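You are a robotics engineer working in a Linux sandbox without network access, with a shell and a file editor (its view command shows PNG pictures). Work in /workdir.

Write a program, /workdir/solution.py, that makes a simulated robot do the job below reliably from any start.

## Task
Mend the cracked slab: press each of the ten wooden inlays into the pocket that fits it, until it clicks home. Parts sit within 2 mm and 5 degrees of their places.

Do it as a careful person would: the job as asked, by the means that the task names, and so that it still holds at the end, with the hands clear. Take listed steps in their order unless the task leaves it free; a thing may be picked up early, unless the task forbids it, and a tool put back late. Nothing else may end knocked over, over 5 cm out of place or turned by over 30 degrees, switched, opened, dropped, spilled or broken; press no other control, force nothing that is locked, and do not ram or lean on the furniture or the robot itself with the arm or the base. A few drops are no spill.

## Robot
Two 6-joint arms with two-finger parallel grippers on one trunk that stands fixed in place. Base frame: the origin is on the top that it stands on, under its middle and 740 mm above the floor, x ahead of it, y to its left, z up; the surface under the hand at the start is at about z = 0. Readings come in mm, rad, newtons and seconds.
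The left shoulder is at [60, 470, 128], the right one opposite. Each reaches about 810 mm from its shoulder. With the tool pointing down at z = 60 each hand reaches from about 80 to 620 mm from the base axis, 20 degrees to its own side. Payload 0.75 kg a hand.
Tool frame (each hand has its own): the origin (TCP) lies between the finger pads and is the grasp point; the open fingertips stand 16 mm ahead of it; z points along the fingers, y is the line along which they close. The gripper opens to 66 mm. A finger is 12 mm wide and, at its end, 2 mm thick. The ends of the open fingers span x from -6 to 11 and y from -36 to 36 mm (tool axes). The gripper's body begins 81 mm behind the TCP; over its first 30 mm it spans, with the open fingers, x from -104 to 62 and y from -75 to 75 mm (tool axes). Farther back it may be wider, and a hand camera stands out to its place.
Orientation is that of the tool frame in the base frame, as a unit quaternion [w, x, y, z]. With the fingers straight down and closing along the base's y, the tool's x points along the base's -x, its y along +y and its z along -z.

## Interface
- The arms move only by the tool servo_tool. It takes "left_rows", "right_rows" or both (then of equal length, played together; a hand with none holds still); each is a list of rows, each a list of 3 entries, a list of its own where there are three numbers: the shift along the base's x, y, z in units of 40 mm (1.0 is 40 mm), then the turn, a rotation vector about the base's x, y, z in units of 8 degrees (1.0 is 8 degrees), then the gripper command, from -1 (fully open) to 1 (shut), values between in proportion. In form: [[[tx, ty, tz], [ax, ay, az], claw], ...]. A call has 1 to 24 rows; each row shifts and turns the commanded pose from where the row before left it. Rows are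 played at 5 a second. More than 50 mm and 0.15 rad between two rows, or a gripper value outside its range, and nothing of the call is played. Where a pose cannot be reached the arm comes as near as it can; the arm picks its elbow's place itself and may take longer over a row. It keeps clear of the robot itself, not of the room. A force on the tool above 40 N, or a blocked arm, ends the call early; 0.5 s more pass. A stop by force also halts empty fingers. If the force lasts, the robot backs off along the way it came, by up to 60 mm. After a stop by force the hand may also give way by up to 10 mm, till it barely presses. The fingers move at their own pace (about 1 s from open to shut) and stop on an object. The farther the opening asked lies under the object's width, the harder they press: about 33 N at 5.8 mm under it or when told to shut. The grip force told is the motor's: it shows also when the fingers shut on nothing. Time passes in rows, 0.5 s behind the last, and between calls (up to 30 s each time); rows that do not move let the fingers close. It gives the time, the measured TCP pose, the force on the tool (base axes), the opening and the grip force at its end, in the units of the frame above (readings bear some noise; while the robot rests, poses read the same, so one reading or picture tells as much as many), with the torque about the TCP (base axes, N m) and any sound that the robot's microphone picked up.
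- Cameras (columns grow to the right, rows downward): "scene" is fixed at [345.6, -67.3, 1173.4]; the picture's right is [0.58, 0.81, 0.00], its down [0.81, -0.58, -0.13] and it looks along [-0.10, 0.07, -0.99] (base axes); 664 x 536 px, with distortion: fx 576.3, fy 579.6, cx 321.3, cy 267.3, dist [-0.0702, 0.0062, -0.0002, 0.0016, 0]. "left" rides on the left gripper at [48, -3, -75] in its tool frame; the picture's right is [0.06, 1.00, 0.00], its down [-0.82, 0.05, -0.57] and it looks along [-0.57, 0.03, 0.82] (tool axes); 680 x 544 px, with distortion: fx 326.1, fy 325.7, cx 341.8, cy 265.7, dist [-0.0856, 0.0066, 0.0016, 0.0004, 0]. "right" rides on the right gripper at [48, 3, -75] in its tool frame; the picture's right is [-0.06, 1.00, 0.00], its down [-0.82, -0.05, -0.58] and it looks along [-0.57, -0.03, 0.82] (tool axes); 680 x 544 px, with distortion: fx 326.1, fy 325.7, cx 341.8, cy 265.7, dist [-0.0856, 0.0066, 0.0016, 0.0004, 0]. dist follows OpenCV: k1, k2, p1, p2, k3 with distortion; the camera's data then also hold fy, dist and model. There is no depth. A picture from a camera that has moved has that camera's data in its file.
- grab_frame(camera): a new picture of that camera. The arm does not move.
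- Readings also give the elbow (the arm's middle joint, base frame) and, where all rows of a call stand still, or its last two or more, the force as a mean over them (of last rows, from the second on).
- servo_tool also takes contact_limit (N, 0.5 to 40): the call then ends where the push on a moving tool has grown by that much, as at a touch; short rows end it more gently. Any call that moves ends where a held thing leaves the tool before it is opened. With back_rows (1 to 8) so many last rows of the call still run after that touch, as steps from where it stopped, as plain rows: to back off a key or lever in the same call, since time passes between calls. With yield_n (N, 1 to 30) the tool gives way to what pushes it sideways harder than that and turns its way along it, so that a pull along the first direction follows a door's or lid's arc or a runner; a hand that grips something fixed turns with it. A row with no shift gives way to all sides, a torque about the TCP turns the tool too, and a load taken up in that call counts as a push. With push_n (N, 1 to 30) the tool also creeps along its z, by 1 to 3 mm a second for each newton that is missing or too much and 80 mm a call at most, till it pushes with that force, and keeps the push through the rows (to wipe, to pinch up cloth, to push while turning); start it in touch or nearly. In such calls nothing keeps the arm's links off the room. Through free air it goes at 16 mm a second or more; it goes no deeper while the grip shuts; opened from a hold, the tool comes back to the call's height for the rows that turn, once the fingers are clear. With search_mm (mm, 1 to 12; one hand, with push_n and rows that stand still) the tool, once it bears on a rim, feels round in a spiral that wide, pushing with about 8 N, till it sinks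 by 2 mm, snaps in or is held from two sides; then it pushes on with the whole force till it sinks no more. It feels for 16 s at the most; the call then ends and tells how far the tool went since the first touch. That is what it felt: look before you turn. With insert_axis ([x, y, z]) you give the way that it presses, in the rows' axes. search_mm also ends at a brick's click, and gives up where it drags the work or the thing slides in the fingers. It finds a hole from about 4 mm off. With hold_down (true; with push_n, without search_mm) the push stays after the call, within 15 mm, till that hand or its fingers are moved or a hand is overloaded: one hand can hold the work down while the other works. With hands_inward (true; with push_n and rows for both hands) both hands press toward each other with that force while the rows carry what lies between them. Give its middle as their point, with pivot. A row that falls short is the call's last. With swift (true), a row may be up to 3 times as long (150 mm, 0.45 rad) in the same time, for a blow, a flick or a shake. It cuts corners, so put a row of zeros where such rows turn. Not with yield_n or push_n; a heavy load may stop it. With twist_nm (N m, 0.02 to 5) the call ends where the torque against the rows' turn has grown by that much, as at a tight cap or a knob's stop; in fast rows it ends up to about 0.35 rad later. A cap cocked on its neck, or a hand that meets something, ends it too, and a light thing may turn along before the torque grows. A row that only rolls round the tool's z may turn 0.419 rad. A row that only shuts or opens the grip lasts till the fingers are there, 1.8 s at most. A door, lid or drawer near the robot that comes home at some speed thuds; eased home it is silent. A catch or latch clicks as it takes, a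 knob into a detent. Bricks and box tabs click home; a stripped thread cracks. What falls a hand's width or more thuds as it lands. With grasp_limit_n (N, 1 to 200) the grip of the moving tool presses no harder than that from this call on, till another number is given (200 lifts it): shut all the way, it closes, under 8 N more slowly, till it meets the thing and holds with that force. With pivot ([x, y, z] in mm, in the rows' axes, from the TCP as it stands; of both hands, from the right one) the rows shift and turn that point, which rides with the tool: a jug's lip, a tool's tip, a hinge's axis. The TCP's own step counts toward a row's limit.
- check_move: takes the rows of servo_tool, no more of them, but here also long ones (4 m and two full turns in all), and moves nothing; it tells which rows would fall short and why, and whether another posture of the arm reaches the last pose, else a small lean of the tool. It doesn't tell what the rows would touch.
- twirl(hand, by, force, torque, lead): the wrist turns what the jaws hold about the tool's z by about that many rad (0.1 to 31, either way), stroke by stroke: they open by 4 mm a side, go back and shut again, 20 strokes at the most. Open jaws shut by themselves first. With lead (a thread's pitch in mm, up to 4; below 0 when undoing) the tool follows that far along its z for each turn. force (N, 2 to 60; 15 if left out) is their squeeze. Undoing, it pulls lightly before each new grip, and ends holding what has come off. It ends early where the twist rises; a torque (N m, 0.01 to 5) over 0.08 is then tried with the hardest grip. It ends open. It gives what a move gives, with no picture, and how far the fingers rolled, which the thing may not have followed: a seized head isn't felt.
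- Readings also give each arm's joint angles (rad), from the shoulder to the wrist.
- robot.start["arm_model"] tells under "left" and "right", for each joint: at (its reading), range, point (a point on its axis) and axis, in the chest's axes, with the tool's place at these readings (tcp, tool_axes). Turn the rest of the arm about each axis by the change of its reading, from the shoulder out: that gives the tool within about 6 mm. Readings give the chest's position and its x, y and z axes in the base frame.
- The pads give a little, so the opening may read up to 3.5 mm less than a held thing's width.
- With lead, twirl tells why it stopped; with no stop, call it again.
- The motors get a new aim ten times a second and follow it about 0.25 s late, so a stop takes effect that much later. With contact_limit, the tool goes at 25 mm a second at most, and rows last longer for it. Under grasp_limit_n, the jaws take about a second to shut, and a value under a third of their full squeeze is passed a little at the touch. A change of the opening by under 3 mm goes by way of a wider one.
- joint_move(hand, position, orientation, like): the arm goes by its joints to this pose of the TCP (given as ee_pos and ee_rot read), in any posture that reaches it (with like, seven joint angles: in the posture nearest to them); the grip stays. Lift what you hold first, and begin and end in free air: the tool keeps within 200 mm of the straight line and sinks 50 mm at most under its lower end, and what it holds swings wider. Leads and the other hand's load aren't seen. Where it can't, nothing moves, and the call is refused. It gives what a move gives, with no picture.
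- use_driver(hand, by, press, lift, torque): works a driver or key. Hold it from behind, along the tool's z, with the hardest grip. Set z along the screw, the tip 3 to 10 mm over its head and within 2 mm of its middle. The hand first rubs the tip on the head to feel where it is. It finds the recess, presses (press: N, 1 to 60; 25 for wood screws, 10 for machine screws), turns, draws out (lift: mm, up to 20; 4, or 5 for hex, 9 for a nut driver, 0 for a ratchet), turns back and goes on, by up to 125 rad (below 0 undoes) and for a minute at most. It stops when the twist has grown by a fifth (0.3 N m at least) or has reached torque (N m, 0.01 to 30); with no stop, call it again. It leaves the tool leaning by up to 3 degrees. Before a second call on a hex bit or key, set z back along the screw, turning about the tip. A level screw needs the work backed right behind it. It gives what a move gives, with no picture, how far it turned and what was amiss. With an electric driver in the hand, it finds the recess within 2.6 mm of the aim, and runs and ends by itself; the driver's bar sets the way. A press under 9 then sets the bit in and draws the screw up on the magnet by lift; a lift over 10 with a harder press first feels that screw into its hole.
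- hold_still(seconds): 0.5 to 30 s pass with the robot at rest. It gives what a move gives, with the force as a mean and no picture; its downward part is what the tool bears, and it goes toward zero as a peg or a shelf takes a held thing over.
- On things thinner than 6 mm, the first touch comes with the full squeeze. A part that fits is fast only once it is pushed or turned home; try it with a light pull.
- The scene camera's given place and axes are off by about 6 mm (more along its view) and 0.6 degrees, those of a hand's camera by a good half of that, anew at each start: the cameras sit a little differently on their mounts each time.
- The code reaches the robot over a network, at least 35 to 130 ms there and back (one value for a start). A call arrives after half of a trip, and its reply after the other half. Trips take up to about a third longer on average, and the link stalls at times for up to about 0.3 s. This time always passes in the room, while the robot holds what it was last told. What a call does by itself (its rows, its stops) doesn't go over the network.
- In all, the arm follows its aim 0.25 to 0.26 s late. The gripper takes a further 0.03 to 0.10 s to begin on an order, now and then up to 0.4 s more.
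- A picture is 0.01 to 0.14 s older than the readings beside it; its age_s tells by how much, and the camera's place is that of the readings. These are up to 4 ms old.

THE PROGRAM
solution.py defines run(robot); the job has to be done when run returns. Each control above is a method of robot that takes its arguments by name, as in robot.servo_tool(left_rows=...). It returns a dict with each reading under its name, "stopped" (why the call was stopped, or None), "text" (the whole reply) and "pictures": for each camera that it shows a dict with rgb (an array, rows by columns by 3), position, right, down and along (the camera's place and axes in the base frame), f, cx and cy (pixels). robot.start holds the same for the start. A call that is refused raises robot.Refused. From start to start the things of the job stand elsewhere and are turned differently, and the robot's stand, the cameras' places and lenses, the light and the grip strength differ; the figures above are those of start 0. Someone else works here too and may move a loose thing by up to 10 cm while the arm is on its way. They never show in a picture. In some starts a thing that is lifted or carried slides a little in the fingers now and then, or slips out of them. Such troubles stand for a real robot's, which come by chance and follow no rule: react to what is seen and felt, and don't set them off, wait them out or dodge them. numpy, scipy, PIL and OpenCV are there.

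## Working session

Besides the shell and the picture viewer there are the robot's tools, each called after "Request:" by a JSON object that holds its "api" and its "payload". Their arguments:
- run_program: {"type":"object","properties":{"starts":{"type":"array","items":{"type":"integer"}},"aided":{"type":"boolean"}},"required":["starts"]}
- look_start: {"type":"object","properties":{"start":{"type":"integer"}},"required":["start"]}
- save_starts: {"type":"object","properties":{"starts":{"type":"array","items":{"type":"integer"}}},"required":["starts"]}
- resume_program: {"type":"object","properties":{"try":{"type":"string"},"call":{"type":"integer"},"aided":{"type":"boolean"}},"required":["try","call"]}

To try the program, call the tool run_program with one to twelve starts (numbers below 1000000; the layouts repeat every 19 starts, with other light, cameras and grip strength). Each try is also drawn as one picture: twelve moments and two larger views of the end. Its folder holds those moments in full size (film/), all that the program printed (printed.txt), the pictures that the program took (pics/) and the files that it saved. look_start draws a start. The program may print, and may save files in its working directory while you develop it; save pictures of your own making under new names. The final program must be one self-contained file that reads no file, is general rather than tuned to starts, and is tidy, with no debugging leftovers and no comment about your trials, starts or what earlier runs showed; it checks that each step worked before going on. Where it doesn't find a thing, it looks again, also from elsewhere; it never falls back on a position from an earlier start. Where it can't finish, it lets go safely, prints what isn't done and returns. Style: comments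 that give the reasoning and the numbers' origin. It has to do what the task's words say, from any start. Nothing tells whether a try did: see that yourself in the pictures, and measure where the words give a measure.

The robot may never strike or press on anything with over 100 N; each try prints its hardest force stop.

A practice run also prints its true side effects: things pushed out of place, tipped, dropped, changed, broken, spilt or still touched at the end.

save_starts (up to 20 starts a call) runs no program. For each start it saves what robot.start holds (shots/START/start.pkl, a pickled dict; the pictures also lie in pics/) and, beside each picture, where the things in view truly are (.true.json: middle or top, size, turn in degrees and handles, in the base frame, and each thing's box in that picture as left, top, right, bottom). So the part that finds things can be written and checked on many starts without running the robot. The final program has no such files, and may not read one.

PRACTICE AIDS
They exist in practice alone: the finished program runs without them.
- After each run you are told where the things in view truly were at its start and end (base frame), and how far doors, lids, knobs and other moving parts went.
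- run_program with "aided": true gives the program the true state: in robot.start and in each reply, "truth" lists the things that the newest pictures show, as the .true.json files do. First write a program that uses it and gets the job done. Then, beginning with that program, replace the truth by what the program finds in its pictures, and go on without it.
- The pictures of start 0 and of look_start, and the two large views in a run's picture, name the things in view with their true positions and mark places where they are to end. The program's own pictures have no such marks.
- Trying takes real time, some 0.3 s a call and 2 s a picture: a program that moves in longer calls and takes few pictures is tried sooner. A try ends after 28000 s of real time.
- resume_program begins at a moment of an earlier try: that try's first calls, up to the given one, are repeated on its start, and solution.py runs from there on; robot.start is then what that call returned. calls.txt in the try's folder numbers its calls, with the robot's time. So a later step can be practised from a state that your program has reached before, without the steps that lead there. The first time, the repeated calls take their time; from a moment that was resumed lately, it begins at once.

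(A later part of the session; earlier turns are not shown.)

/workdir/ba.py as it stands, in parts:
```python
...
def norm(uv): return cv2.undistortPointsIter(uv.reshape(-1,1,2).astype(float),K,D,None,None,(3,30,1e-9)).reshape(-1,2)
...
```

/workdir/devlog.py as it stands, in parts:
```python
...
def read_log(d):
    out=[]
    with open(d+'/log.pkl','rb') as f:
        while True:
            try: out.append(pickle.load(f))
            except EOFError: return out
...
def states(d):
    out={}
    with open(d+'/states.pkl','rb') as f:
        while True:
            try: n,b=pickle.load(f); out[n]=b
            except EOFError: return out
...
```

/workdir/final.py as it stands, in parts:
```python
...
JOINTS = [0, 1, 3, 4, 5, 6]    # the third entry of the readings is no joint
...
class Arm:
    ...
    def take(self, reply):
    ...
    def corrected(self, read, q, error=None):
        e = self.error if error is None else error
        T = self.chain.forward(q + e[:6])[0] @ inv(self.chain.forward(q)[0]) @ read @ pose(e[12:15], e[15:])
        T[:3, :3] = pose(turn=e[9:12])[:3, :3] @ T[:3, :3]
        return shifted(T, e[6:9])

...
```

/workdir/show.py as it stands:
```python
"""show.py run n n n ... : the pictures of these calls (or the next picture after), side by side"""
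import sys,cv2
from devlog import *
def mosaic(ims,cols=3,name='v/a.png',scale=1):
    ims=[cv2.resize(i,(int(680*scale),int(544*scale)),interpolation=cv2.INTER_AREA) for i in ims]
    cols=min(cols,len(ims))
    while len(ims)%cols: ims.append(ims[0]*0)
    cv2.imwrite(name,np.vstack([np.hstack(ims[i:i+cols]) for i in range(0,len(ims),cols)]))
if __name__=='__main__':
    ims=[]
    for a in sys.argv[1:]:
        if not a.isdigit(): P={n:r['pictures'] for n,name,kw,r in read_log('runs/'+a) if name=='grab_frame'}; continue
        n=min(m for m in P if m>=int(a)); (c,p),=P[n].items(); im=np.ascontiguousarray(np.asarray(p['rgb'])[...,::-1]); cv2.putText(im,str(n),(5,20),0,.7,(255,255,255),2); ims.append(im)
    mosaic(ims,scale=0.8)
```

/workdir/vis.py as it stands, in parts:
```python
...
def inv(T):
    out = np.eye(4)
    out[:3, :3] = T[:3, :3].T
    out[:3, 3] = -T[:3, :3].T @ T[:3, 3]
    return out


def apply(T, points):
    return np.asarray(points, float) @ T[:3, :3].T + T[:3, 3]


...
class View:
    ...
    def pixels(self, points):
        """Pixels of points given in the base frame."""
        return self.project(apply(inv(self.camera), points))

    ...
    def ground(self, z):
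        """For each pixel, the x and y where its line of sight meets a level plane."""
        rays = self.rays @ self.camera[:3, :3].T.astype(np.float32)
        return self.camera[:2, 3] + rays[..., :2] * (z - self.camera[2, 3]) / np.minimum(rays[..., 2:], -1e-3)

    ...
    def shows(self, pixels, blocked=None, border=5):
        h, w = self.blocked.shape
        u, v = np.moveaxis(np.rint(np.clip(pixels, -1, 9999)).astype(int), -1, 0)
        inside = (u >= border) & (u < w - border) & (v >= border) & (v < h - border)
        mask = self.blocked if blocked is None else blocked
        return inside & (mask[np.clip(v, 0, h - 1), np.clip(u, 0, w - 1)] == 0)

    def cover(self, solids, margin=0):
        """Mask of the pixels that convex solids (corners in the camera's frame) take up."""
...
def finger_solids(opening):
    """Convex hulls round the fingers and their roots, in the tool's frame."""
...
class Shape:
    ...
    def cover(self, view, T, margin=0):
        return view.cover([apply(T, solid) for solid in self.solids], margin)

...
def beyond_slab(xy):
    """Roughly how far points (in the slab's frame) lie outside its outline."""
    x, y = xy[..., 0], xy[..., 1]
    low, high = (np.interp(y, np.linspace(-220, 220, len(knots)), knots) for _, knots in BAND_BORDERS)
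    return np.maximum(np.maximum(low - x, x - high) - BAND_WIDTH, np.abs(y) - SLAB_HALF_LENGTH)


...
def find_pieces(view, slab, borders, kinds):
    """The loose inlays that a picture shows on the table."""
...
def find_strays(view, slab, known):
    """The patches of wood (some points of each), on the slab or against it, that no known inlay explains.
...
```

```bash
cd /workdir; cp final.py solution.py; grep -v -E "^      |scene slab" runs/030_start1040/say.txt | cut -c1-150 | awk '/DROP/{f=1} f' | grep -v "^hunt" | head -120
```

```text
DROP butterfly 80 slab [368.8 235.7  30. ] [ 2.4 21.7]
Trying again: dropped on purpose
survey [('r16', 518, -358), ('b80', 425, -338), ('b72', 355, 367), ('b64', 208, 438), ('b40', 261, -248), ('r16', 205, -50), ('b40', 157, 355), ('b56'
survey [('r16', 518, -358), ('b80', 425, -338), ('b72', 355, 367), ('b64', 208, 438), ('b40', 262, -248), ('r16', 205, -50), ('b40', 157, 355), ('b56'
  examine butterfly 64 0.46 96 [ 4.1  4.8 -5.5  0.3 -1.  -8. ]
  examine butterfly 56 0.48 89 [ 0.5  5.6 -2.4  0.8  1.  -1.8]
  examine butterfly 72 0.44 90 [ 0.4 -2.   2.9 -0.5  0.4 -0.8]
  identify butterfly 80 1.00 232 [405.2 281.6  31.6  34.6 103.3  59.8]
pick butterfly 80 left 42.3 [405.2 281.6  31.6] call 41
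  refit 0.92 248 [-0.1  0.4  1.6 -1.2 -3.4  1.7]
  refit 0.94 206 [ 0.1 -0.2 -0.8  1.7  0.6 -0.4]
  shut 21.2 22.0
deliver butterfly 80 inf 8.6
  held 0.62 107 [ 0.  -2.   0.1 -1.2  1.2  6.1]
  set down [430.  328.4  40.  -90.7  52.4  90.7] [-0.4 -0.3  1.8 -0.4  0.2 -0. ] [4.9 0.7 7.1]
pick butterfly 80 left 20.0 [424.1 337.6  40. ] call 57
  refit 0.89 228 [ 0.2 -1.   1.2  0.3 -0.3 -0.6]
  refit 0.86 212 [-0.   0.3  0.2  0.2 -0.4  0.2]
  shut 12.4 9.6
deliver butterfly 80 8.3 11.1
  held 0.77 108 [-1.5  0.5  0.1  0.9  0.1  0.3]
  set down [430.  352.7   0.    0.    0.  -80. ] [ 0.8  0.9  2.  -0.   0.  -0.1] [0.1 1.5 5.9]
pick butterfly 80 left 0.0 [430.8 353.6  11. ] call 73
  examine butterfly 80 0.99 300 [-0.5  0.6  1.7 -0.4  0.5  0.5]
  refit 0.94 240 [ 0.5  0.1 -0.7  0.5  1.1  0. ]
  shut 10.2 9.6
  held 1.00 117 [-0.1 -0.1  0.9 -0.3 -0.8  0.1]
deliver butterfly 80 0.0 13.6
  still 0.94 110
  held 0.94 110 [ 0.  0. -0.  0. -0.  0.]
  slab 0.85 426 [ 0.7  0.2  0.2 -0.  -0.  -0. ]
  still 0.97 114
  held 0.97 114 [-0. -0.  0.  0. -0. -0.]
  slab 0.80 332 [ 0.1 -0.2 -0.1  0.  -0.   0. ]
  hover [ 0.4 -0.3  3.8 -0.5  0.3 -0.2]
  down [-0.8  0.4 -1.3 -0.1  0.7 -0.2] [-2.2  1.9  1.5]
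  slab 0.90 616 [-0.3  0.3  0.3 -0.  -0.  -0.1]
press home butterfly 80 0.95 158 [ 0.5 -0.  -1.2 -0.5 -1.3 -0.3]
  slab 0.91 624 [-0.1  0.2  0.2 -0.   0.   0. ]
press home butterfly 80 0.96 159 [ 0.4  0.3 -1.3  0.4 -1.4 -0.3]
  slab 0.88 610 [ 0.4 -0.3  0.1  0.   0.   0. ]
press home butterfly 80 0.87 146 [ 0.4 -0.2 -1.  -1.3 -1.5 -0.2]
  slab 0.90 587 [-0.  -0.2 -0.2 -0.   0.  -0. ]
press home butterfly 80 0.96 159 [ 0.4 -0.1 -1.2 -1.  -1.3 -0.3]
pick butterfly 80 left 59.8 [355.8 127.3  28.8] call 130
  refit 0.93 241 [ 0.6  1.1 -2.  -0.1 -5.   0.1]
  refit 0.98 196 [ 1.2 -0.3 -0.2 -2.2 -1.2  0.1]
  shut 11.7 9.6
deliver butterfly 80 inf -0.0
  held 0.76 87 [ 1.2 -0.7 -1.   0.4  5.7  3. ]
  set down [211.4 255.4  40.   76.6  64.3 -76.6] [-0.3  0.   1.4 -0.5  0.1  0.5] [1.3 0.7 5. ]
pick butterfly 80 left 29.0 [209.4 244.5  40. ] call 145
  refit 0.90 237 [-3.3  5.4 -1.3 -0.4  0.3 -0.8]
  refit 0.83 200 [ 0.3 -0.7  0.7 -0.1  0.2  0.1]
  shut 12.1 9.6
deliver butterfly 80 8.3 11.1
  held 0.81 105 [-0.5  0.5  2.8  0.5  0.  -0.3]
  set down [187.1 231.1   0.    0.    0.   60. ] [ 0.6 -1.6 -0.1 -0.2 -0.1 -0.2] [-0.5 -0.3  7.5]
pick butterfly 80 left 0.0 [187.8 229.4  11. ] call 159
  examine butterfly 80 0.99 251 [-0.1  0.6 -0.2  1.7  0.3 -0.7]
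  refit 0.95 238 [ 0.2 -0.  -0.4  1.1 -0.2 -0. ]
  shut 10.2 9.6
  held 1.00 115 [ 0.3  0.3  0.5  0.8 -0.9  0.2]
deliver butterfly 80 0.0 13.9
  still 0.99 114
  held 0.99 114 [ 0.  0. -0. -0. -0. -0.]
  slab 0.83 388 [ 0.1  0.1  0.   0.  -0.   0. ]
  still 1.00 115
  held 1.00 115 [-0.   0.   0.   0.  -0.   0.1]
  slab 0.85 345 [0.1 0.  0.  0.  0.  0. ]
  hover [ 0.3  0.6  2.8  0.5  0.2 -0.6]
  down [ 0.3  0.7 -1.9  0.9  0.3 -0.7] [-3.3  2.5  3.6]
    #178 300.5  ['heard: snap']
pick round 16 left 0.3 [204.9 -50.   11. ] call 181
  examine round 22 1.00 138 [ 0.3  0.4  0.2  0.9 -0.3 -0. ]
pick butterfly 72 left 0.9 [357.9 369.3  11. ] call 183
  examine butterfly 72 1.00 207 [-0.3 -0.6  2.  -0.2  1.9 -0.4]
  refit 1.00 246 [ 0.5  0.3 -0.9  0.5  0.1  0. ]
  shut 14.2 12.5
  held 1.00 91 [ 0.2 -0.1  1.1 -0.1 -0.5  0.1]
deliver butterfly 72 0.5 13.3
  still 0.90 82
  held 0.90 82 [ 0.  0.  0. -0. -0. -0.]
  slab 0.92 311 [-0.1  0.1 -0.2  0.3  0.1 -0.1]
  still 0.85 77
  held 0.98 89 [-0.2  0.  -0.2 -0.   0.5  0.1]
  slab 0.89 240 [ 0.1  0.4 -0.2  0.1 -0.   0.1]
  hover [-0.7 -0.1  2.5 -0.2  0.3 -0. ]
  down [-1.  -1.   0.8 -0.3  0.5 -0. ] [ 0.7 -0.9  1.6]
    #203 343.0 stopped in row 2 (left hand): it sank and bears again, or is held from two sides; the commanded pose is now the measured one ['heard: s
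  searched [ -0.4   1.6 -12.2   1.3   1.3  -0.3]
pick butterfly 64 left 1.2 [208.3 440.4  11. ] call 207
  examine butterfly 64 1.00 146 [-0.3  0.3  0.9  0.2 -0.8 -1.5]
  refit 0.89 165 [ 0.6  0.8 -0.4  1.6 -0.4 -0. ]
  shut 13.2 11.2
  held 1.00 81 [-0.2  0.2 -0.6  0.5 -1.2  0.3]
deliver butterfly 64 0.0 15.0
  still 0.80 65
  held 0.94 76 [-0.2 -0.   0.5 -0.   0.1 -0.2]
  slab 0.94 321 [ 0.1 -0.5  0.4 -0.1 -0.  -0. ]
  still 0.99 80
  held 0.99 80 [ 0.1  0.  -0.   0.   0.  -0. ]
  slab 0.91 276 [-0.1  0.1  0.2 -0.1 -0.   0. ]
  hover [ 0.9 -0.4  4.1  0.1  0.1  0.2]
  down [ 0.4  0.2 -1.2  0.4  0.2  0.4] [ 0.6 -0.5  1.9]
    #226 375.1  ['heard: snap']
pick butterfly 40 right 0.0 [ 262.3 -247.9   11. ] call 229
  examine butterfly 48 0.93 210 [ 0.5 -1.   1.7 -0.7 -0.2  1.2]
  refit 0.98 218 [-0.1 -0.2 -0.6  0.2  0.3  0. ]
  shut 13.0 9.9
  held 0.98 89 [ 2.1 -0.1  0.5 -0.8 -0.5  0.6]
deliver butterfly 48 inf 14.0
  held 0.97 112 [ 0.   0.1  0.1  0.3 -0.3 -0.1]
  set down [138.6 -36.5   0.    0.    0.  -60. ] [-0.8  0.5  1.6  0.1  0.4 -0.4] [1.  2.8 7. ]
pick round 22 right 0.0 [203.1 -48.8  11. ] call 246
  examine round 22 1.00 142 [-0.6  0.4  2.8 -0.6 -1.2  0. ]
  refit 1.00 144 [-0.2 -0.1 -1.3 -0.4 -1.3  0. ]
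  shut 20.5 22
  held 1.00 64 [ 0.4  0.   2.9  0.2  0.  -0. ]
DROP round 22 slab [384.6   0.8  30. ] [-15.2   5.2]
```

```bash
cd /workdir && grep -v -E "^      |scene slab" runs/030_start1040/say.txt | cut -c1-130 | awk '/DROP round 22/{f=1} f' | grep -v -E "^hunt \[ ?[0-9]+ +-?[0-9]+\]" | head -90; grep -h "identify round 22" runs/030_start1040/say.txt
```

```text
DROP round 22 slab [384.6   0.8  30. ] [-15.2   5.2]
Trying again: dropped on purpose
survey [('r16', 517, -358), ('b88', 425, -337), ('b40', 157, 355), ('b56', 132, -318), ('r30', 67, 120), ('b48', 138, -36)]
survey [('r16', 518, -358), ('b88', 425, -337), ('b40', 157, 355), ('b56', 132, -318), ('r30', 67, 120), ('b48', 138, -36)]
hunt [ 424.8 -337.2]
  examine butterfly 88 1.00 296 [-0.6 -0.2  0.9  0.2 -1.4 -0.8]
hunt [ 518.2 -358.3]
hunt [ 67.4 120. ]
  examine round 30 1.00 146 [ 0.2 -0.2 -0.9 -0.4 -1.2  0. ]
hunt [157.1 355. ]
  examine butterfly 40 0.99 169 [ 0.3  0.1 -0.9  1.3 -1.6  1.9]
hunt [ 362.  -108.5]
hunt [360.8  51.5]
hunt [359.6 211.5]
Trying again: an inlay is nowhere to be seen
survey [('r16', 519, -358), ('b56', 132, -318), ('b48', 138, -33), ('b88', 425, -337), ('r30', 67, 119), ('b40', 157, 355)]
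pick butterfly 48 left 0.0 [137.7 -33.5  11. ] call 325
  examine butterfly 48 0.96 217 [ 0.3 -0.1 -0.3 -0.   0.5 -0.3]
  refit 0.97 217 [ 0.2  0.3 -0.3  0.5 -0.1  0. ]
  shut 12.4 9.9
  held 0.98 91 [-0.8 -0.2 -0.3 -0.5 -0.4 -0.1]
deliver butterfly 48 0.0 14.8
  still 1.00 93
  held 1.00 93 [ 0.   0.   0.   0.1  0.  -0. ]
  slab 0.88 381 [ 0.1  0.3 -0.   0.   0.1  0.1]
  still 1.00 93
  held 1.00 93 [ 0.1  0.   0.   0.1 -0.1  0. ]
  slab 0.89 223 [-0.2  0.1  0.2  0.1  0.1  0. ]
  hover [-0.6 -0.3  3.5 -0.   0.7  0.3]
  down [-1.  -0.2  2.  -0.   0.8  0.4] [ 0.6 -0.2  2. ]
    #350 582.5  ['heard: snap']
pick butterfly 56 right 0.7 [ 132.3 -317.9   11. ] call 353
  examine butterfly 56 1.00 234 [-0.5  0.   1.5 -0.9 -0.7  0.3]
  refit 0.94 218 [-0.2  0.3 -0.1 -0.2 -0.8 -0.1]
  shut 9.6 8.3
  held 1.00 89 [ 1.  -0.2  0.7 -0.4 -0.3 -0.2]
deliver butterfly 56 0.5 13.8
  still 0.53 47
  held 0.53 47 [-0.1  0.2 -0.   0.   0.1 -0.2]
Trying again: the butterfly 56 has slid in the fingers
survey [('r16', 519, -358), ('b88', 425, -337), ('r30', 67, 120), ('b40', 157, 355), ('r22', 280, -523)]
deliver butterfly 56 3.6 13.8
  held 0.99 102 [-2.4 -0.1  0.4 -0.3  7.4  0.1]
  set down [ 284.3 -450.     0.     0.     0.   120. ] [ 1.1  1.1  0.5  0.2 -0.5 -0.1] [-2.9  0.2  8.9]
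pick round 22 right 0.0 [ 280.2 -523.2   11. ] call 377
Trying again: the inlay is not where it was
survey [('r16', 519, -358), ('b88', 425, -337), ('r30', 67, 120), ('b40', 157, 355), ('b56', 289, -448)]
pick butterfly 56 right 0.9 [ 288.8 -447.6   11. ] call 384
  examine butterfly 56 0.87 200 [ 0.   0.3 -0.1  0.9 -0.  -0.2]
  refit 0.92 208 [-0.4 -0.1  0.1  0.8  0.3  0.1]
  shut 9.5 8.3
  held 1.00 88 [ 0.2 -0.   0.4 -0.2 -0.9 -0.2]
deliver butterfly 56 0.6 14.1
  still 0.59 52
  held 0.59 52 [ 0.  -0.  -0.   0.  -0.1  0. ]
Trying again: the butterfly 56 has slid in the fingers
survey [('r16', 519, -358), ('b88', 426, -337), ('r30', 67, 120), ('b40', 157, 355), ('r22', 278, -519)]
deliver butterfly 56 6.0 14.1
  held 1.00 103 [ 1.3  0.1  0.5  0.4 -4.6 -0.1]
  set down [ 284.3 -450.     0.     0.     0.   -20. ] [-0.1  0.7  0.9  0.  -0.   0.2] [-4.6  0.9  6. ]
pick round 22 right 0.0 [ 278.4 -519.2   11. ] call 406
Trying again: the inlay is not where it was
survey [('r16', 519, -358), ('b88', 426, -337), ('r30', 67, 120), ('b40', 157, 355), ('b56', 284, -449)]
pick round 30 right 2.0 [ 66.8 119.6  11. ] call 415
  examine round 30 1.00 144 [-0.  -1.1  1.4  1.3 -0.1  0. ]
  refit 0.99 142 [-0.4 -0.1  0.   1.2 -0.2  0. ]
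  shut 28.4 30
  held 1.00 75 [ 1.  -0.2  1.  -0.1 -0.  -0. ]
DROP round 30 slab [ 347.8 -147.7   30. ] [-2.3 10.8]
Trying again: dropped on purpose
survey [('r16', 519, -358), ('b88', 426, -337), ('b40', 157, 355), ('b56', 284, -449)]
survey [('r16', 519, -358), ('b88', 426, -337), ('b40', 157, 355), ('b56', 284, -449)]
hunt [ 329.  -138.6]
  identify round 22 0.62 87 [ 333.8 -137.1   44.1   33.9  107.8  107. ]
  identify round 30 0.98 120 [ 328.6 -136.8   40.9    0.1   -1.   -20.3]
hunt [ 361.9 -108.5]
hunt [360.8  51.5]
hunt [359.6 211.5]
  examine butterfly 56 0.38 35 [ 8.5  3.2  0.2 -0.1 -1.  19.7]
  examine butterfly 40 0.36 41 [ 0.3 -6.6  0.1 -0.1 -1.2  1.4]
  examine butterfly 88 0.92 181 [  1.5 -14.8   1.6  -0.1   1.   -3.7]
  examine butterfly 88 0.92 180 [-0.2 -0.1  0.3  0.   1.  -0. ]
Trying again: an inlay is nowhere to be seen
survey [('r16', 518, -357), ('b40', 157, 355), ('b56', 284, -449), ('r30', 329, -137), ('b88', 426, -338)]
pick round 30 right 9.0 [ 328.6 -136.8   40.9] call 486
  refit 0.95 135 [-0.1  0.  -0.2 -0.4 -1.   0. ]
  refit 0.96 134 [-0.3 -0.   0.2 -0.8 -0.8  0. ]
  shut 28.3 30
deliver round 30 0.0 14.5
  held 0.97 106 [-0.1 -0.1  2.1 -0.4 -1.6  0. ]
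  identify round 22 0.62 87 [ 333.8 -137.1   44.1   33.9  107.8  107. ]
  identify round 22 0.65 87 [388.3 -96.8  42.1 -60.8 -66.7  10.8]
```

```bash
cd /workdir && grep -n grab runs/030_start1040/calls.txt | awk -F: '$1>255 && $1<400{printf "%s ",$1}'; python show.py 030_start1040 280 283 285 364 366 369
```

```text
265 266 268 270 273 275 278 281 283 286 289 291 294 296 299 301 304 306 309 311 313 316 318 320 325 328 330 336 339 341 356 358 362 365 371 373 379 384 386 388 392 395 
```

View /workdir/v/a.png

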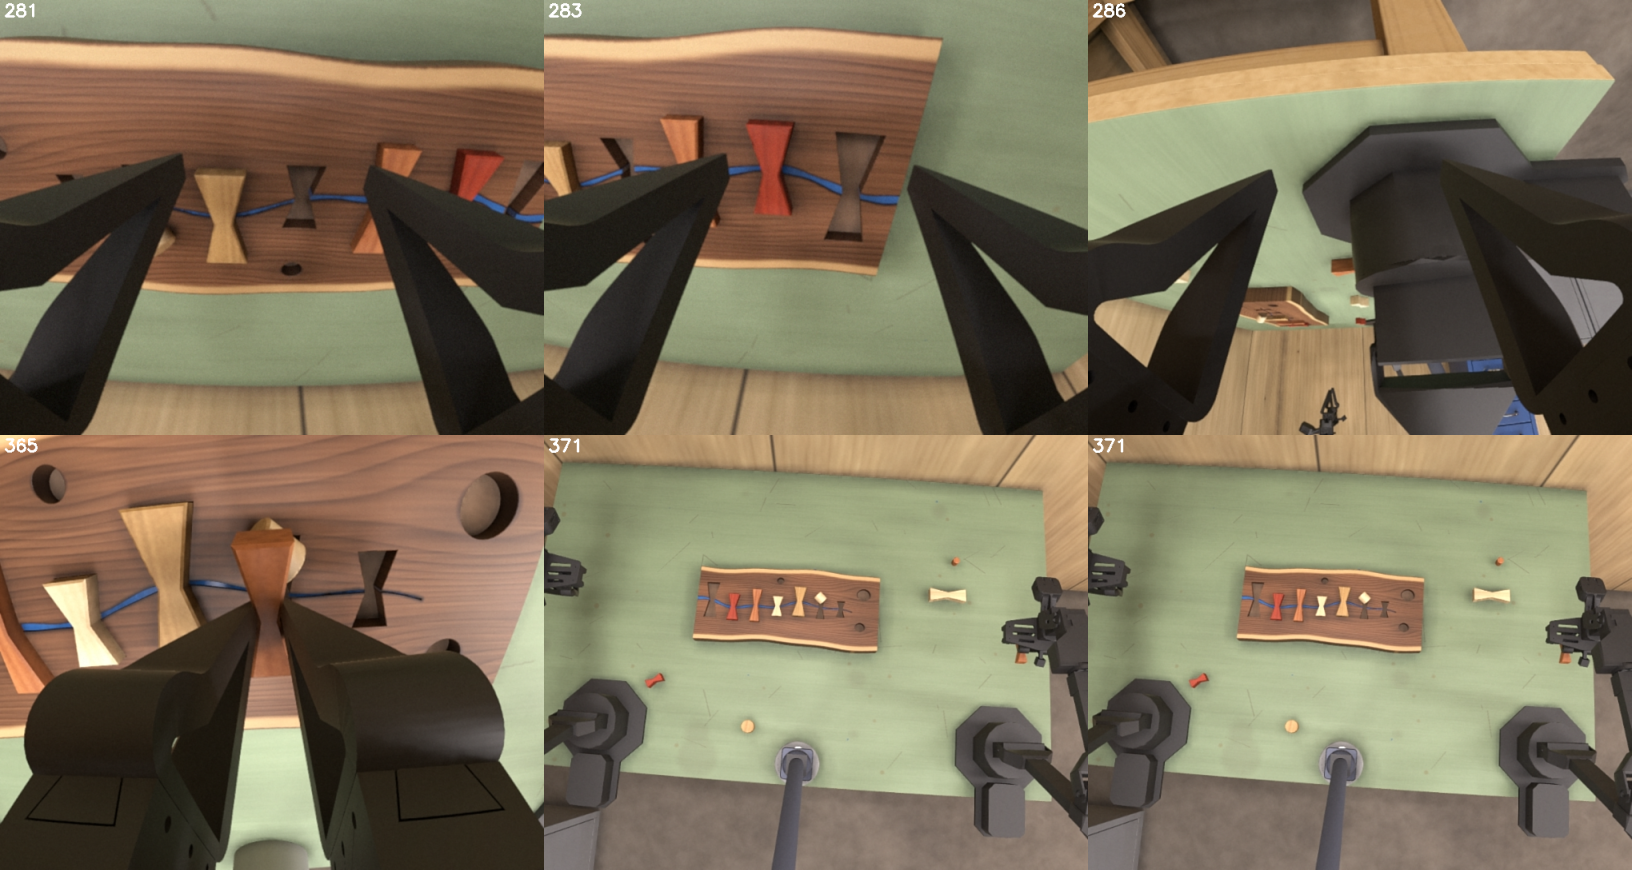

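```bash
cd /workdir && grep -v -E "^      |scene slab|^survey" runs/030_start1041/say.txt | cut -c1-130 | awk '/DROP round 16/{f=1} f' | grep -E "round 16|Trying|hunt|DROP|shut|refit" | head -70; echo ======; grep -v -E "^      |scene slab" runs/030_start1052/say.txt | cut -c1-130 | awk '/DROP butterfly 80/{f=1} f' | grep -E "butterfly 80|Trying|hunt|DROP" | head -20; echo =====;  grep -v -E "^      |scene slab" runs/030_start1054/say.txt | cut -c1-130 | awk '/DROP round 16/{f=1} f' | grep -E "round 16|Trying|DROP|hunt \[ ?[0-9]+\." | head -70
```

```text
DROP round 16 edge [280.4 -88.9  30. ] [20.8  8.6]
Trying again: dropped on purpose
hunt [259.1 -91.2]
  identify round 16 0.89 134 [262.8 -91.1   1.7  90.4  15.8  28.3]
  refit 0.68 131 [ 1.3  0.2  2.1  0.3  0.6 -0.6]
  shut 11.2 7.9
  refit 0.82 159 [ 0.  -0.2  0.4  1.  -0.2  0.1]
  shut 10.8 7.9
  refit 0.99 204 [-0.  -0.1 -0.4 -0.7  0.7  0.2]
  shut 14.3 12.5
DROP butterfly 72 slab [358.8  50.5  30. ] [-0. -0.]
Trying again: dropped on purpose
hunt [400.2  45.3]
  refit 0.73 185 [-0.8 -1.2  0.6 -1.4  3.2 -0.8]
  refit 0.80 209 [ 1.1  1.  -0.3 -0.1 -3.4  0.9]
  shut 14.3 12.5
  refit 0.97 289 [ 0.1 -0.2  0.   0.5  0.3 -0.1]
  shut 13.9 12.5
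  refit 1.00 188 [-0.  -0.5 -0.5  0.1 -0.1  0. ]
  shut 15.5 12.8
  refit 0.97 289 [-0.4 -0.2 -0.5  0.5  0.1 -0.1]
  shut 14.3 12.8
Trying again: no inlay is within reach
pick round 16 right 2.3 [259. -91.  11.] call 411
  examine round 16 0.58 75 [ 1.7 -3.2 -6.  -0.2 -0.3 -0. ]
  identify round 16 0.97 145 [258.8 -91.4   4.5  86.3  21.7  21.7]
  refit 0.92 132 [ 0.3 -0.2  2.3  0.2  0.1  0.5]
  shut 0.0 22.0
Trying again: the fingers missed the round 16
hunt [258. -91.]
  examine round 16 0.41 61 [-5.9 -2.8  2.   0.1 -0.3  0. ]
  identify round 16 0.83 124 [260.2 -89.1   2.8  83.9  28.   14.1]
Trying again: no inlay is within reach
pick round 16 right 2.4 [259. -91.  11.] call 434
  examine round 16 0.59 78 [ 1.4 -3.1 -5.1 -0.2  0.  -0. ]
  identify round 16 1.00 144 [258.7 -91.2   5.5  88.1  22.1  22.1]
  refit 0.92 136 [2.  0.7 2.1 1.4 0.7 3.8]
  shut 0.0 22.0
Trying again: the fingers missed the round 16
hunt [258. -91.]
  examine round 16 0.72 106 [-3.5  5.4  6.7  2.4  1.3 -0. ]
pick round 16 right 1.9 [255.8 -86.3  17.7] call 454
  examine round 16 0.36 29 [ 1.9 -2.7 -3.1  0.  -0.   0. ]
  identify round 16 1.00 148 [258.9 -91.4   4.9  87.3  25.2  19. ]
  refit 0.97 144 [ 0.6 -0.1  1.9  0.3  0.2  0.2]
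  shut 0.0 22.0
Trying again: the fingers missed the round 16
hunt [259.  -91.1]
  examine round 16 0.44 65 [-5.1 -7.1 -0.1  0.5  0.   0. ]
  identify round 16 1.00 148 [260.6 -90.5   4.3  86.   29.2  16. ]
Trying again: no inlay is within reach
pick round 16 right 2.4 [259.  -91.1  11. ] call 477
  examine round 16 0.59 75 [ 1.5 -3.5 -5.2 -0.7 -0.4  0. ]
  identify round 16 0.99 148 [258.7 -91.6   5.5  91.6   9.5  33.7]
  refit 0.98 141 [ 1.7  0.5  2.  -0.5 -0.2 -0. ]
  shut 0.0 22.0
Trying again: the fingers missed the round 16
hunt [259. -91.]
  examine round 16 0.56 83 [-1.1 -2.6 -4.7 -0.9 -1.3  0. ]
  identify round 16 0.91 137 [260.2 -92.5   4.7  80.2  42.8   0.9]
Trying again: no inlay is within reach
pick round 16 right 2.4 [259.1 -90.9  11. ] call 501
  examine round 16 0.57 73 [ 1.5 -3.4 -6.3  0.  -0.7  0. ]
  identify round 16 1.00 150 [258.9 -91.5   6.   88.2  22.5  22.2]
  refit 0.97 139 [ 0.5 -0.   0.8 -0.1 -0.   0. ]
  shut 0.0 22.0
Trying again: the fingers missed the round 16
hunt [258. -91.]
  examine round 16 0.72 95 [ 1.8 -3.8  6.8 -2.1 -0.6 -0. ]
pick round 16 right 4.1 [261.7 -96.6  17.8] call 518
======
DROP butterfly 80 table [249.1 -22.4  30. ] [-0.  0.]
Trying again: dropped on purpose
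hunt [271.5 -42. ]
  examine butterfly 80 0.99 255 [-0.2  0.1 -0.2  0.4 -1.7 -0.7]
pick butterfly 80 right 4.2 [ 189.4 -238.9   11. ] call 273
DROP round 30 slab [308.3  93.3  30. ] [-0. -0.]
Trying again: dropped on purpose
hunt [303.2  94. ]
Trying again: no inlay is within reach
Trying again: no inlay is within reach
Trying again: no inlay is within reach
Trying again: no inlay is within reach
Trying again: no inlay is within reach
Trying again: no inlay is within reach
Trying again: no inlay is within reach
Trying again: no inlay is within reach
Trying again: no inlay is within reach
Trying again: no inlay is within reach
Trying again: no inlay is within reach
Trying again: no inlay is within reach
=====
DROP round 16 edge [ 205.  -266.1   30. ] [-0. -0.]
Trying again: dropped on purpose
hunt [ 154.6 -221.3]
hunt [592.7  42.2]
hunt [497.6 236.2]
hunt [348.1 383.5]
hunt [ 307.  -270.7]
hunt [ 308.4 -110.8]
hunt [309.7  49.2]
Trying again: an inlay is nowhere to be seen
DROP butterfly 48 edge [ 205.6 -228.4   30. ] [-0. -0.]
Trying again: dropped on purpose
hunt [ 184.3 -237.1]
hunt [ 138.5 -221.9]
hunt [ 307.  -270.7]
hunt [ 308.3 -110.7]
hunt [309.7  49.3]
Trying again: an inlay is nowhere to be seen
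DROP butterfly 64 table [340.  218.6  30. ] [-12.2  11.5]
Trying again: dropped on purpose
hunt [368.8 195.3]
hunt [ 307.2 -270.6]
hunt [ 308.5 -110.7]
hunt [309.7  49.3]
Trying again: an inlay is nowhere to be seen
hunt [ 307.2 -270.6]
hunt [ 308.5 -110.6]
hunt [309.8  49.4]
Trying again: an inlay is nowhere to be seen
hunt [ 307.2 -270.7]
hunt [ 308.5 -110.7]
hunt [309.8  49.3]
Trying again: an inlay is nowhere to be seen
hunt [ 307.2 -270.6]
hunt [ 308.5 -110.6]
hunt [309.8  49.4]
Trying again: an inlay is nowhere to be seen
hunt [ 307.2 -270.6]
hunt [ 308.5 -110.7]
hunt [309.8  49.3]
Trying again: an inlay is nowhere to be seen
hunt [ 307.2 -270.6]
hunt [ 308.5 -110.6]
hunt [309.8  49.4]
Trying again: an inlay is nowhere to be seen
hunt [ 307.2 -270.7]
hunt [ 308.5 -110.7]
hunt [309.8  49.3]
Trying again: an inlay is nowhere to be seen
hunt [ 307.2 -270.7]
hunt [ 308.5 -110.7]
hunt [309.8  49.3]
Trying again: an inlay is nowhere to be seen
hunt [ 307.2 -270.6]
hunt [ 308.5 -110.6]
hunt [309.8  49.4]
Trying again: an inlay is nowhere to be seen
hunt [ 307.2 -270.7]
hunt [ 308.5 -110.7]
hunt [309.8  49.3]
Trying again: an inlay is nowhere to be seen
hunt [ 307.2 -270.6]
hunt [ 308.5 -110.6]
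hunt [309.8  49.4]
Trying again: an inlay is nowhere to be seen
hunt [ 307.2 -270.7]
hunt [ 308.5 -110.7]
  identify round 16 0.80 80 [ 337.4 -163.    38.3   65.8   73.4   74.2]
pick round 16 right 42.3 [ 337.4 -163.    38.3] call 1241
Trying again: no inlay is within reach
```

```bash
cd /workdir && grep -n grab runs/030_start1041/calls.txt | awk -F: '$1>408 && $1<432{printf "%s ",$1}'; echo; grep -n grab runs/030_start1052/calls.txt | awk -F: '$1>250 && $1<275{printf "%s ",$1}'; echo; awk '/DROP butterfly 80/{f=1} f' runs/030_start1052/say.txt | head -16 | cut -c1-200; tail -8 runs/030_start1052/say.txt;  python show.py 030_start1041 411 415 417 030_start1052 460 030_start1054 1200 1207
```

```text
411 414 416 426 427 429 
252 258 261 263 
DROP butterfly 80 table [249.1 -22.4  30. ] [-0.  0.]
Trying again: dropped on purpose
  scene slab 0.94 [-0.3 -0.8  0.4  0.   0.  -0. ]
survey [('b80', 189, -239), ('b72', 99, 152), ('b48', 602, -108), ('r30', 436, 236), ('b40', 539, 202), ('b80', 271, -41)]
  scene slab 0.94 [-0.   0.1  0.6  0.   0.   0. ]
survey [('b80', 189, -239), ('b72', 99, 152), ('b48', 602, -108), ('r30', 436, 236), ('b40', 539, 202), ('b80', 271, -42)]
hunt [271.5 -42. ]
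  examine butterfly 80 0.99 255 [-0.2  0.1 -0.2  0.4 -1.7 -0.7]
pick butterfly 72 right 3.3 [ 98.8 151.7  11. ] call 248
  examine butterfly 72 1.00 164 [-0.5  0.1  0.6 -0.1  0.1  0.6]
  refit 1.00 164 [ 0.5 -0.3 -0.2 -0.4 -0.3  0. ]
      settled 2 [-0.7 -1.1 -0.4 -0.7 -0.3  0.1]
  shut 13.9 12.5
  held 1.00 90 [ 1.8  0.  -1.   0.  -1.7 -0.2]
deliver butterfly 72 0.0 15.5
  still 0.93 84
Trying again: no inlay is within reach
  scene slab 0.93 [-0.  -0.2 -0.8  0.   0.  -0. ]
survey [('b80', 272, -42)]
Trying again: no inlay is within reach
  scene slab 0.93 [-0.  -0.2 -0.8 -0.  -0.   0. ]
survey [('b80', 272, -42)]
Trying again: no inlay is within reach
Not done: butterfly 80
```

View /workdir/v/a.png

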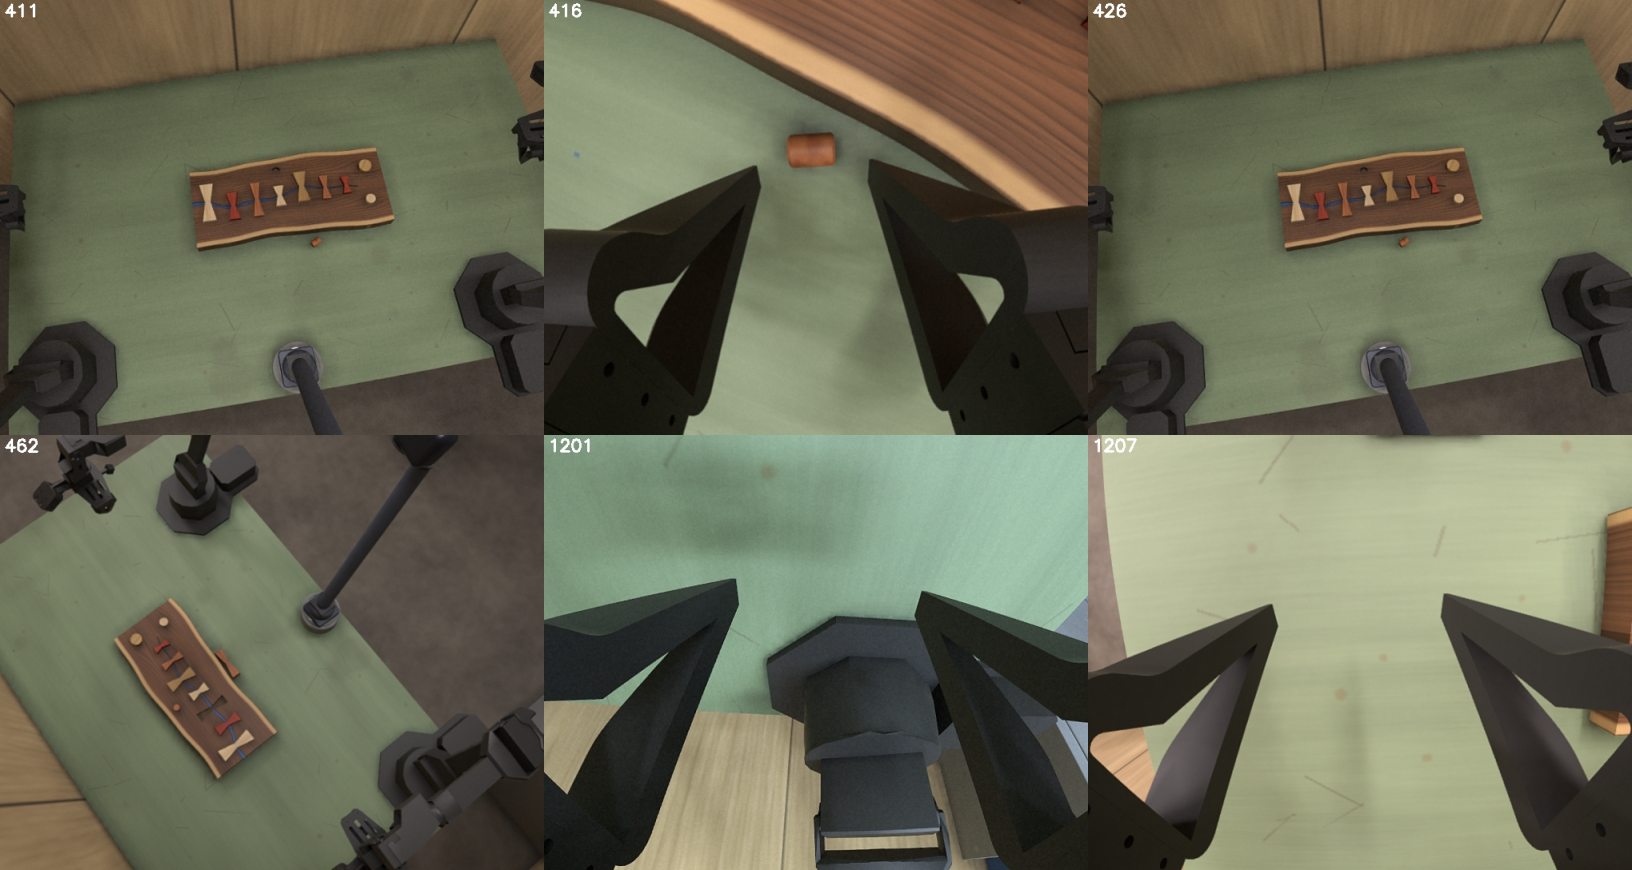

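```bash
cd /workdir && python - <<'E'
from devlog import *
from job import *
L={n:(name,kw,r) for n,name,kw,r in read_log('runs/030_start1041')}
for n in range(414,424):
    name,kw,r=L[n]
    if name=='servo_tool': print(n,r['right_ee_pos'],r['right_gripper_width'],r['right_wrist_force'])
# the hunts of 1054: which views show the round 16 at (213,-264)?
d='runs/030_start1054'
S=states(d); ns=sorted(S); print(ns[-12:])
job=pickle.loads(S[ns[-1]]); room=job.room
print(beyond_slab(apply(inv(room.slab),np.array([213.,-264,11]))), room.slab[:3,3])
out=[]
for n,name,kw,r in read_log(d):
    if name=='grab_frame' and n>1100 and kw['camera']!='scene':
        arm=job.arms[kw['camera']=='right']; v=View(r['pictures'][arm.side])
        q=np.array(L0[arm.side+'_joint angles'])[JOINTS]
        v.camera=arm.corrected(v.told@inv(arm.nominal_mount),q)@arm.mount
        v.blocked=v.cover([apply(inv(arm.mount), s) for s in finger_solids(66)], 5)
        px=v.pixels(np.array([[213.,-264,11]]))
        if v.shows(px)[0] and np.linalg.norm(v.camera[:3,3]-(213,-264,11))<330: print(n,px,[p.mean(0) for p in find_strays(v,room.slab,room.inlays)],[(p.kind.name,p.middle) for p in find_pieces(v,room.slab,room.borders,room.missing)])
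    elif name=='servo_tool': L0=r
E
```

```text
415 [247.5, -113.1, 42.8] 44.0 [0.5, 1.0, 2.6]
417 [259.9, -107.7, 38.9] 44.0 [-2.1, -5.1, 0.4]
418 [258.8, -105.9, 39.2] 44.0 [1.5, 2.4, -2.5]
419 [258.8, -105.7, 39.7] 44.0 [1.9, 3.9, -2.2]
420 [259.2, -105.2, 40.3] 0.0 [2.3, 3.9, -2.7]
421 [259.1, -105.1, 40.5] 0.0 [2.3, 2.2, -1.5]
422 [258.9, -105.5, 40.5] 20.1 [1.9, 3.7, -3.3]
423 [245.3, -110.1, 67.3] 20.1 [2.4, 5.2, -2.5]
[1175, 1181, 1230, 1235, 1241, 1244, 1249, 1303, 1308, 1314, 1319, 1324]
-13.541275233585168 [ 308.5 -110.6   30. ]
1114 [[355.7  68. ]] [] [('round 16', array([ 679.2, -171. ,   11. ])), ('round 16', array([ 679.8, -135.4,   11. ])), ('round 16', array([ 679.3, -268. ,   11. ])), ('round 16', array([ 679.2, -215. ,   11. ]))]
1128 [[548.1 198.6]] [] []
1131 [[630.8 192.3]] [] []
1150 [[526.3  76.6]] [] [('round 16', array([ 679.3, -282.8,   11. ])), ('round 16', array([ 679. , -315.2,   11. ])), ('round 16', array([ 679. , -391.3,   11. ])), ('round 16', array([ 679.4, -352. ,   11. ])), ('round 16', array([ 678.7, -471.8,   11. ])), ('round 16', array([ 679.3, -428.3,   11. ])), ('round 16', array([ 679.2, -537.8,   11. ]))]
1184 [[354.4  92.7]] [] []
1186 [[ 98.9 108.5]] [] []
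1193 [[169.5  59.3]] [] []
1209 [[470.9  95.9]] [] []
1238 [[234.3  93.8]] [] []
1252 [[184.4 161.5]] [] []
1311 [[479.9 173.1]] [] []
1317 [[224.8 345.9]] [] []
1327 [[500.8 166.1]] [] [('round 16', array([378.5, 190.3,  11. ]))]
1338 [[559.6  85.1]] [] []
1341 [[ 14.  158.9]] [] []
1355 [[284.   60.4]] [] []
```

```bash
cd /workdir && python show.py 030_start1054 1184 1355 1317 1252 1238 1311
```

```text
(no output)
```

View /workdir/v/a.png

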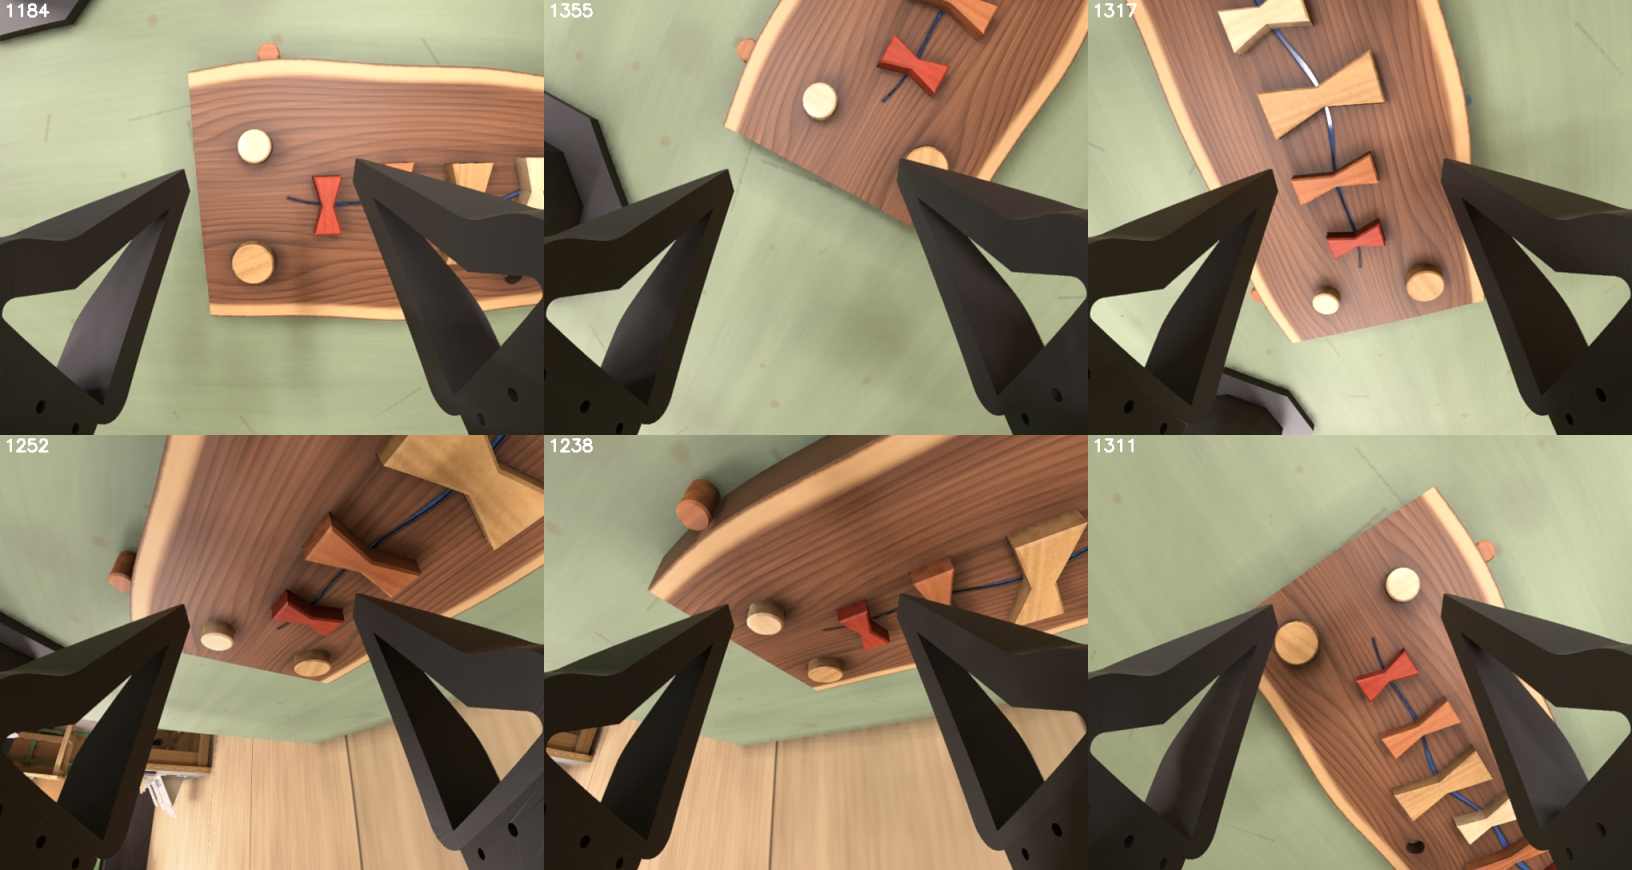

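```bash
cd /workdir && cat > to.py <<'E'
from devlog import *
from job import *
from show import mosaic
import sys
def views(d,ns):
    S=states(d)
    for n,name,kw,r in read_log(d):
        if name=='grab_frame' and n in ns:
            job=pickle.loads(S[max(m for m in S if m<=n)])
            if kw['camera']=='scene': v=View(r['pictures']['scene']); v.camera=job.scene_camera; arm=None
            else:
                arm=job.arms[kw['camera']=='right']; v=View(r['pictures'][arm.side]); arm.take(L0)
                v.camera=arm.corrected(v.told@inv(arm.nominal_mount),arm.q)@arm.mount
                v.blocked=v.cover([apply(inv(arm.mount), s) for s in finger_solids(arm.opening)], 5)
            yield n,job,arm,v
        elif name in('servo_tool','start'): L0=r
if __name__=='__main__':
    ims=[]
    for n,job,arm,v in views('runs/'+sys.argv[1],[int(a) for a in sys.argv[2:]]):
        room=job.room; im=np.ascontiguousarray(v.rgb[...,::-1].astype('u1'))
        for z,c in ((30,(0,0,255)),(0,(255,0,0))):
            b=beyond_slab((v.ground(z)-room.slab[:2,3])@room.slab[:2,:2])
            cs,_=cv2.findContours(np.uint8(b<0),cv2.RETR_LIST,cv2.CHAIN_APPROX_NONE); cv2.drawContours(im,cs,-1,c,1)
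        print(n,[p.mean(0) for p in find_strays(v,room.slab,room.inlays)]); im[v.odd>0]=(255,0,255)
        ims.append(im)
    mosaic(ims,cols=2)
E
python to.py 030_start1054 1184 1238 1311 1317
```

```text
1184 []
1238 []
1311 []
1317 []
```

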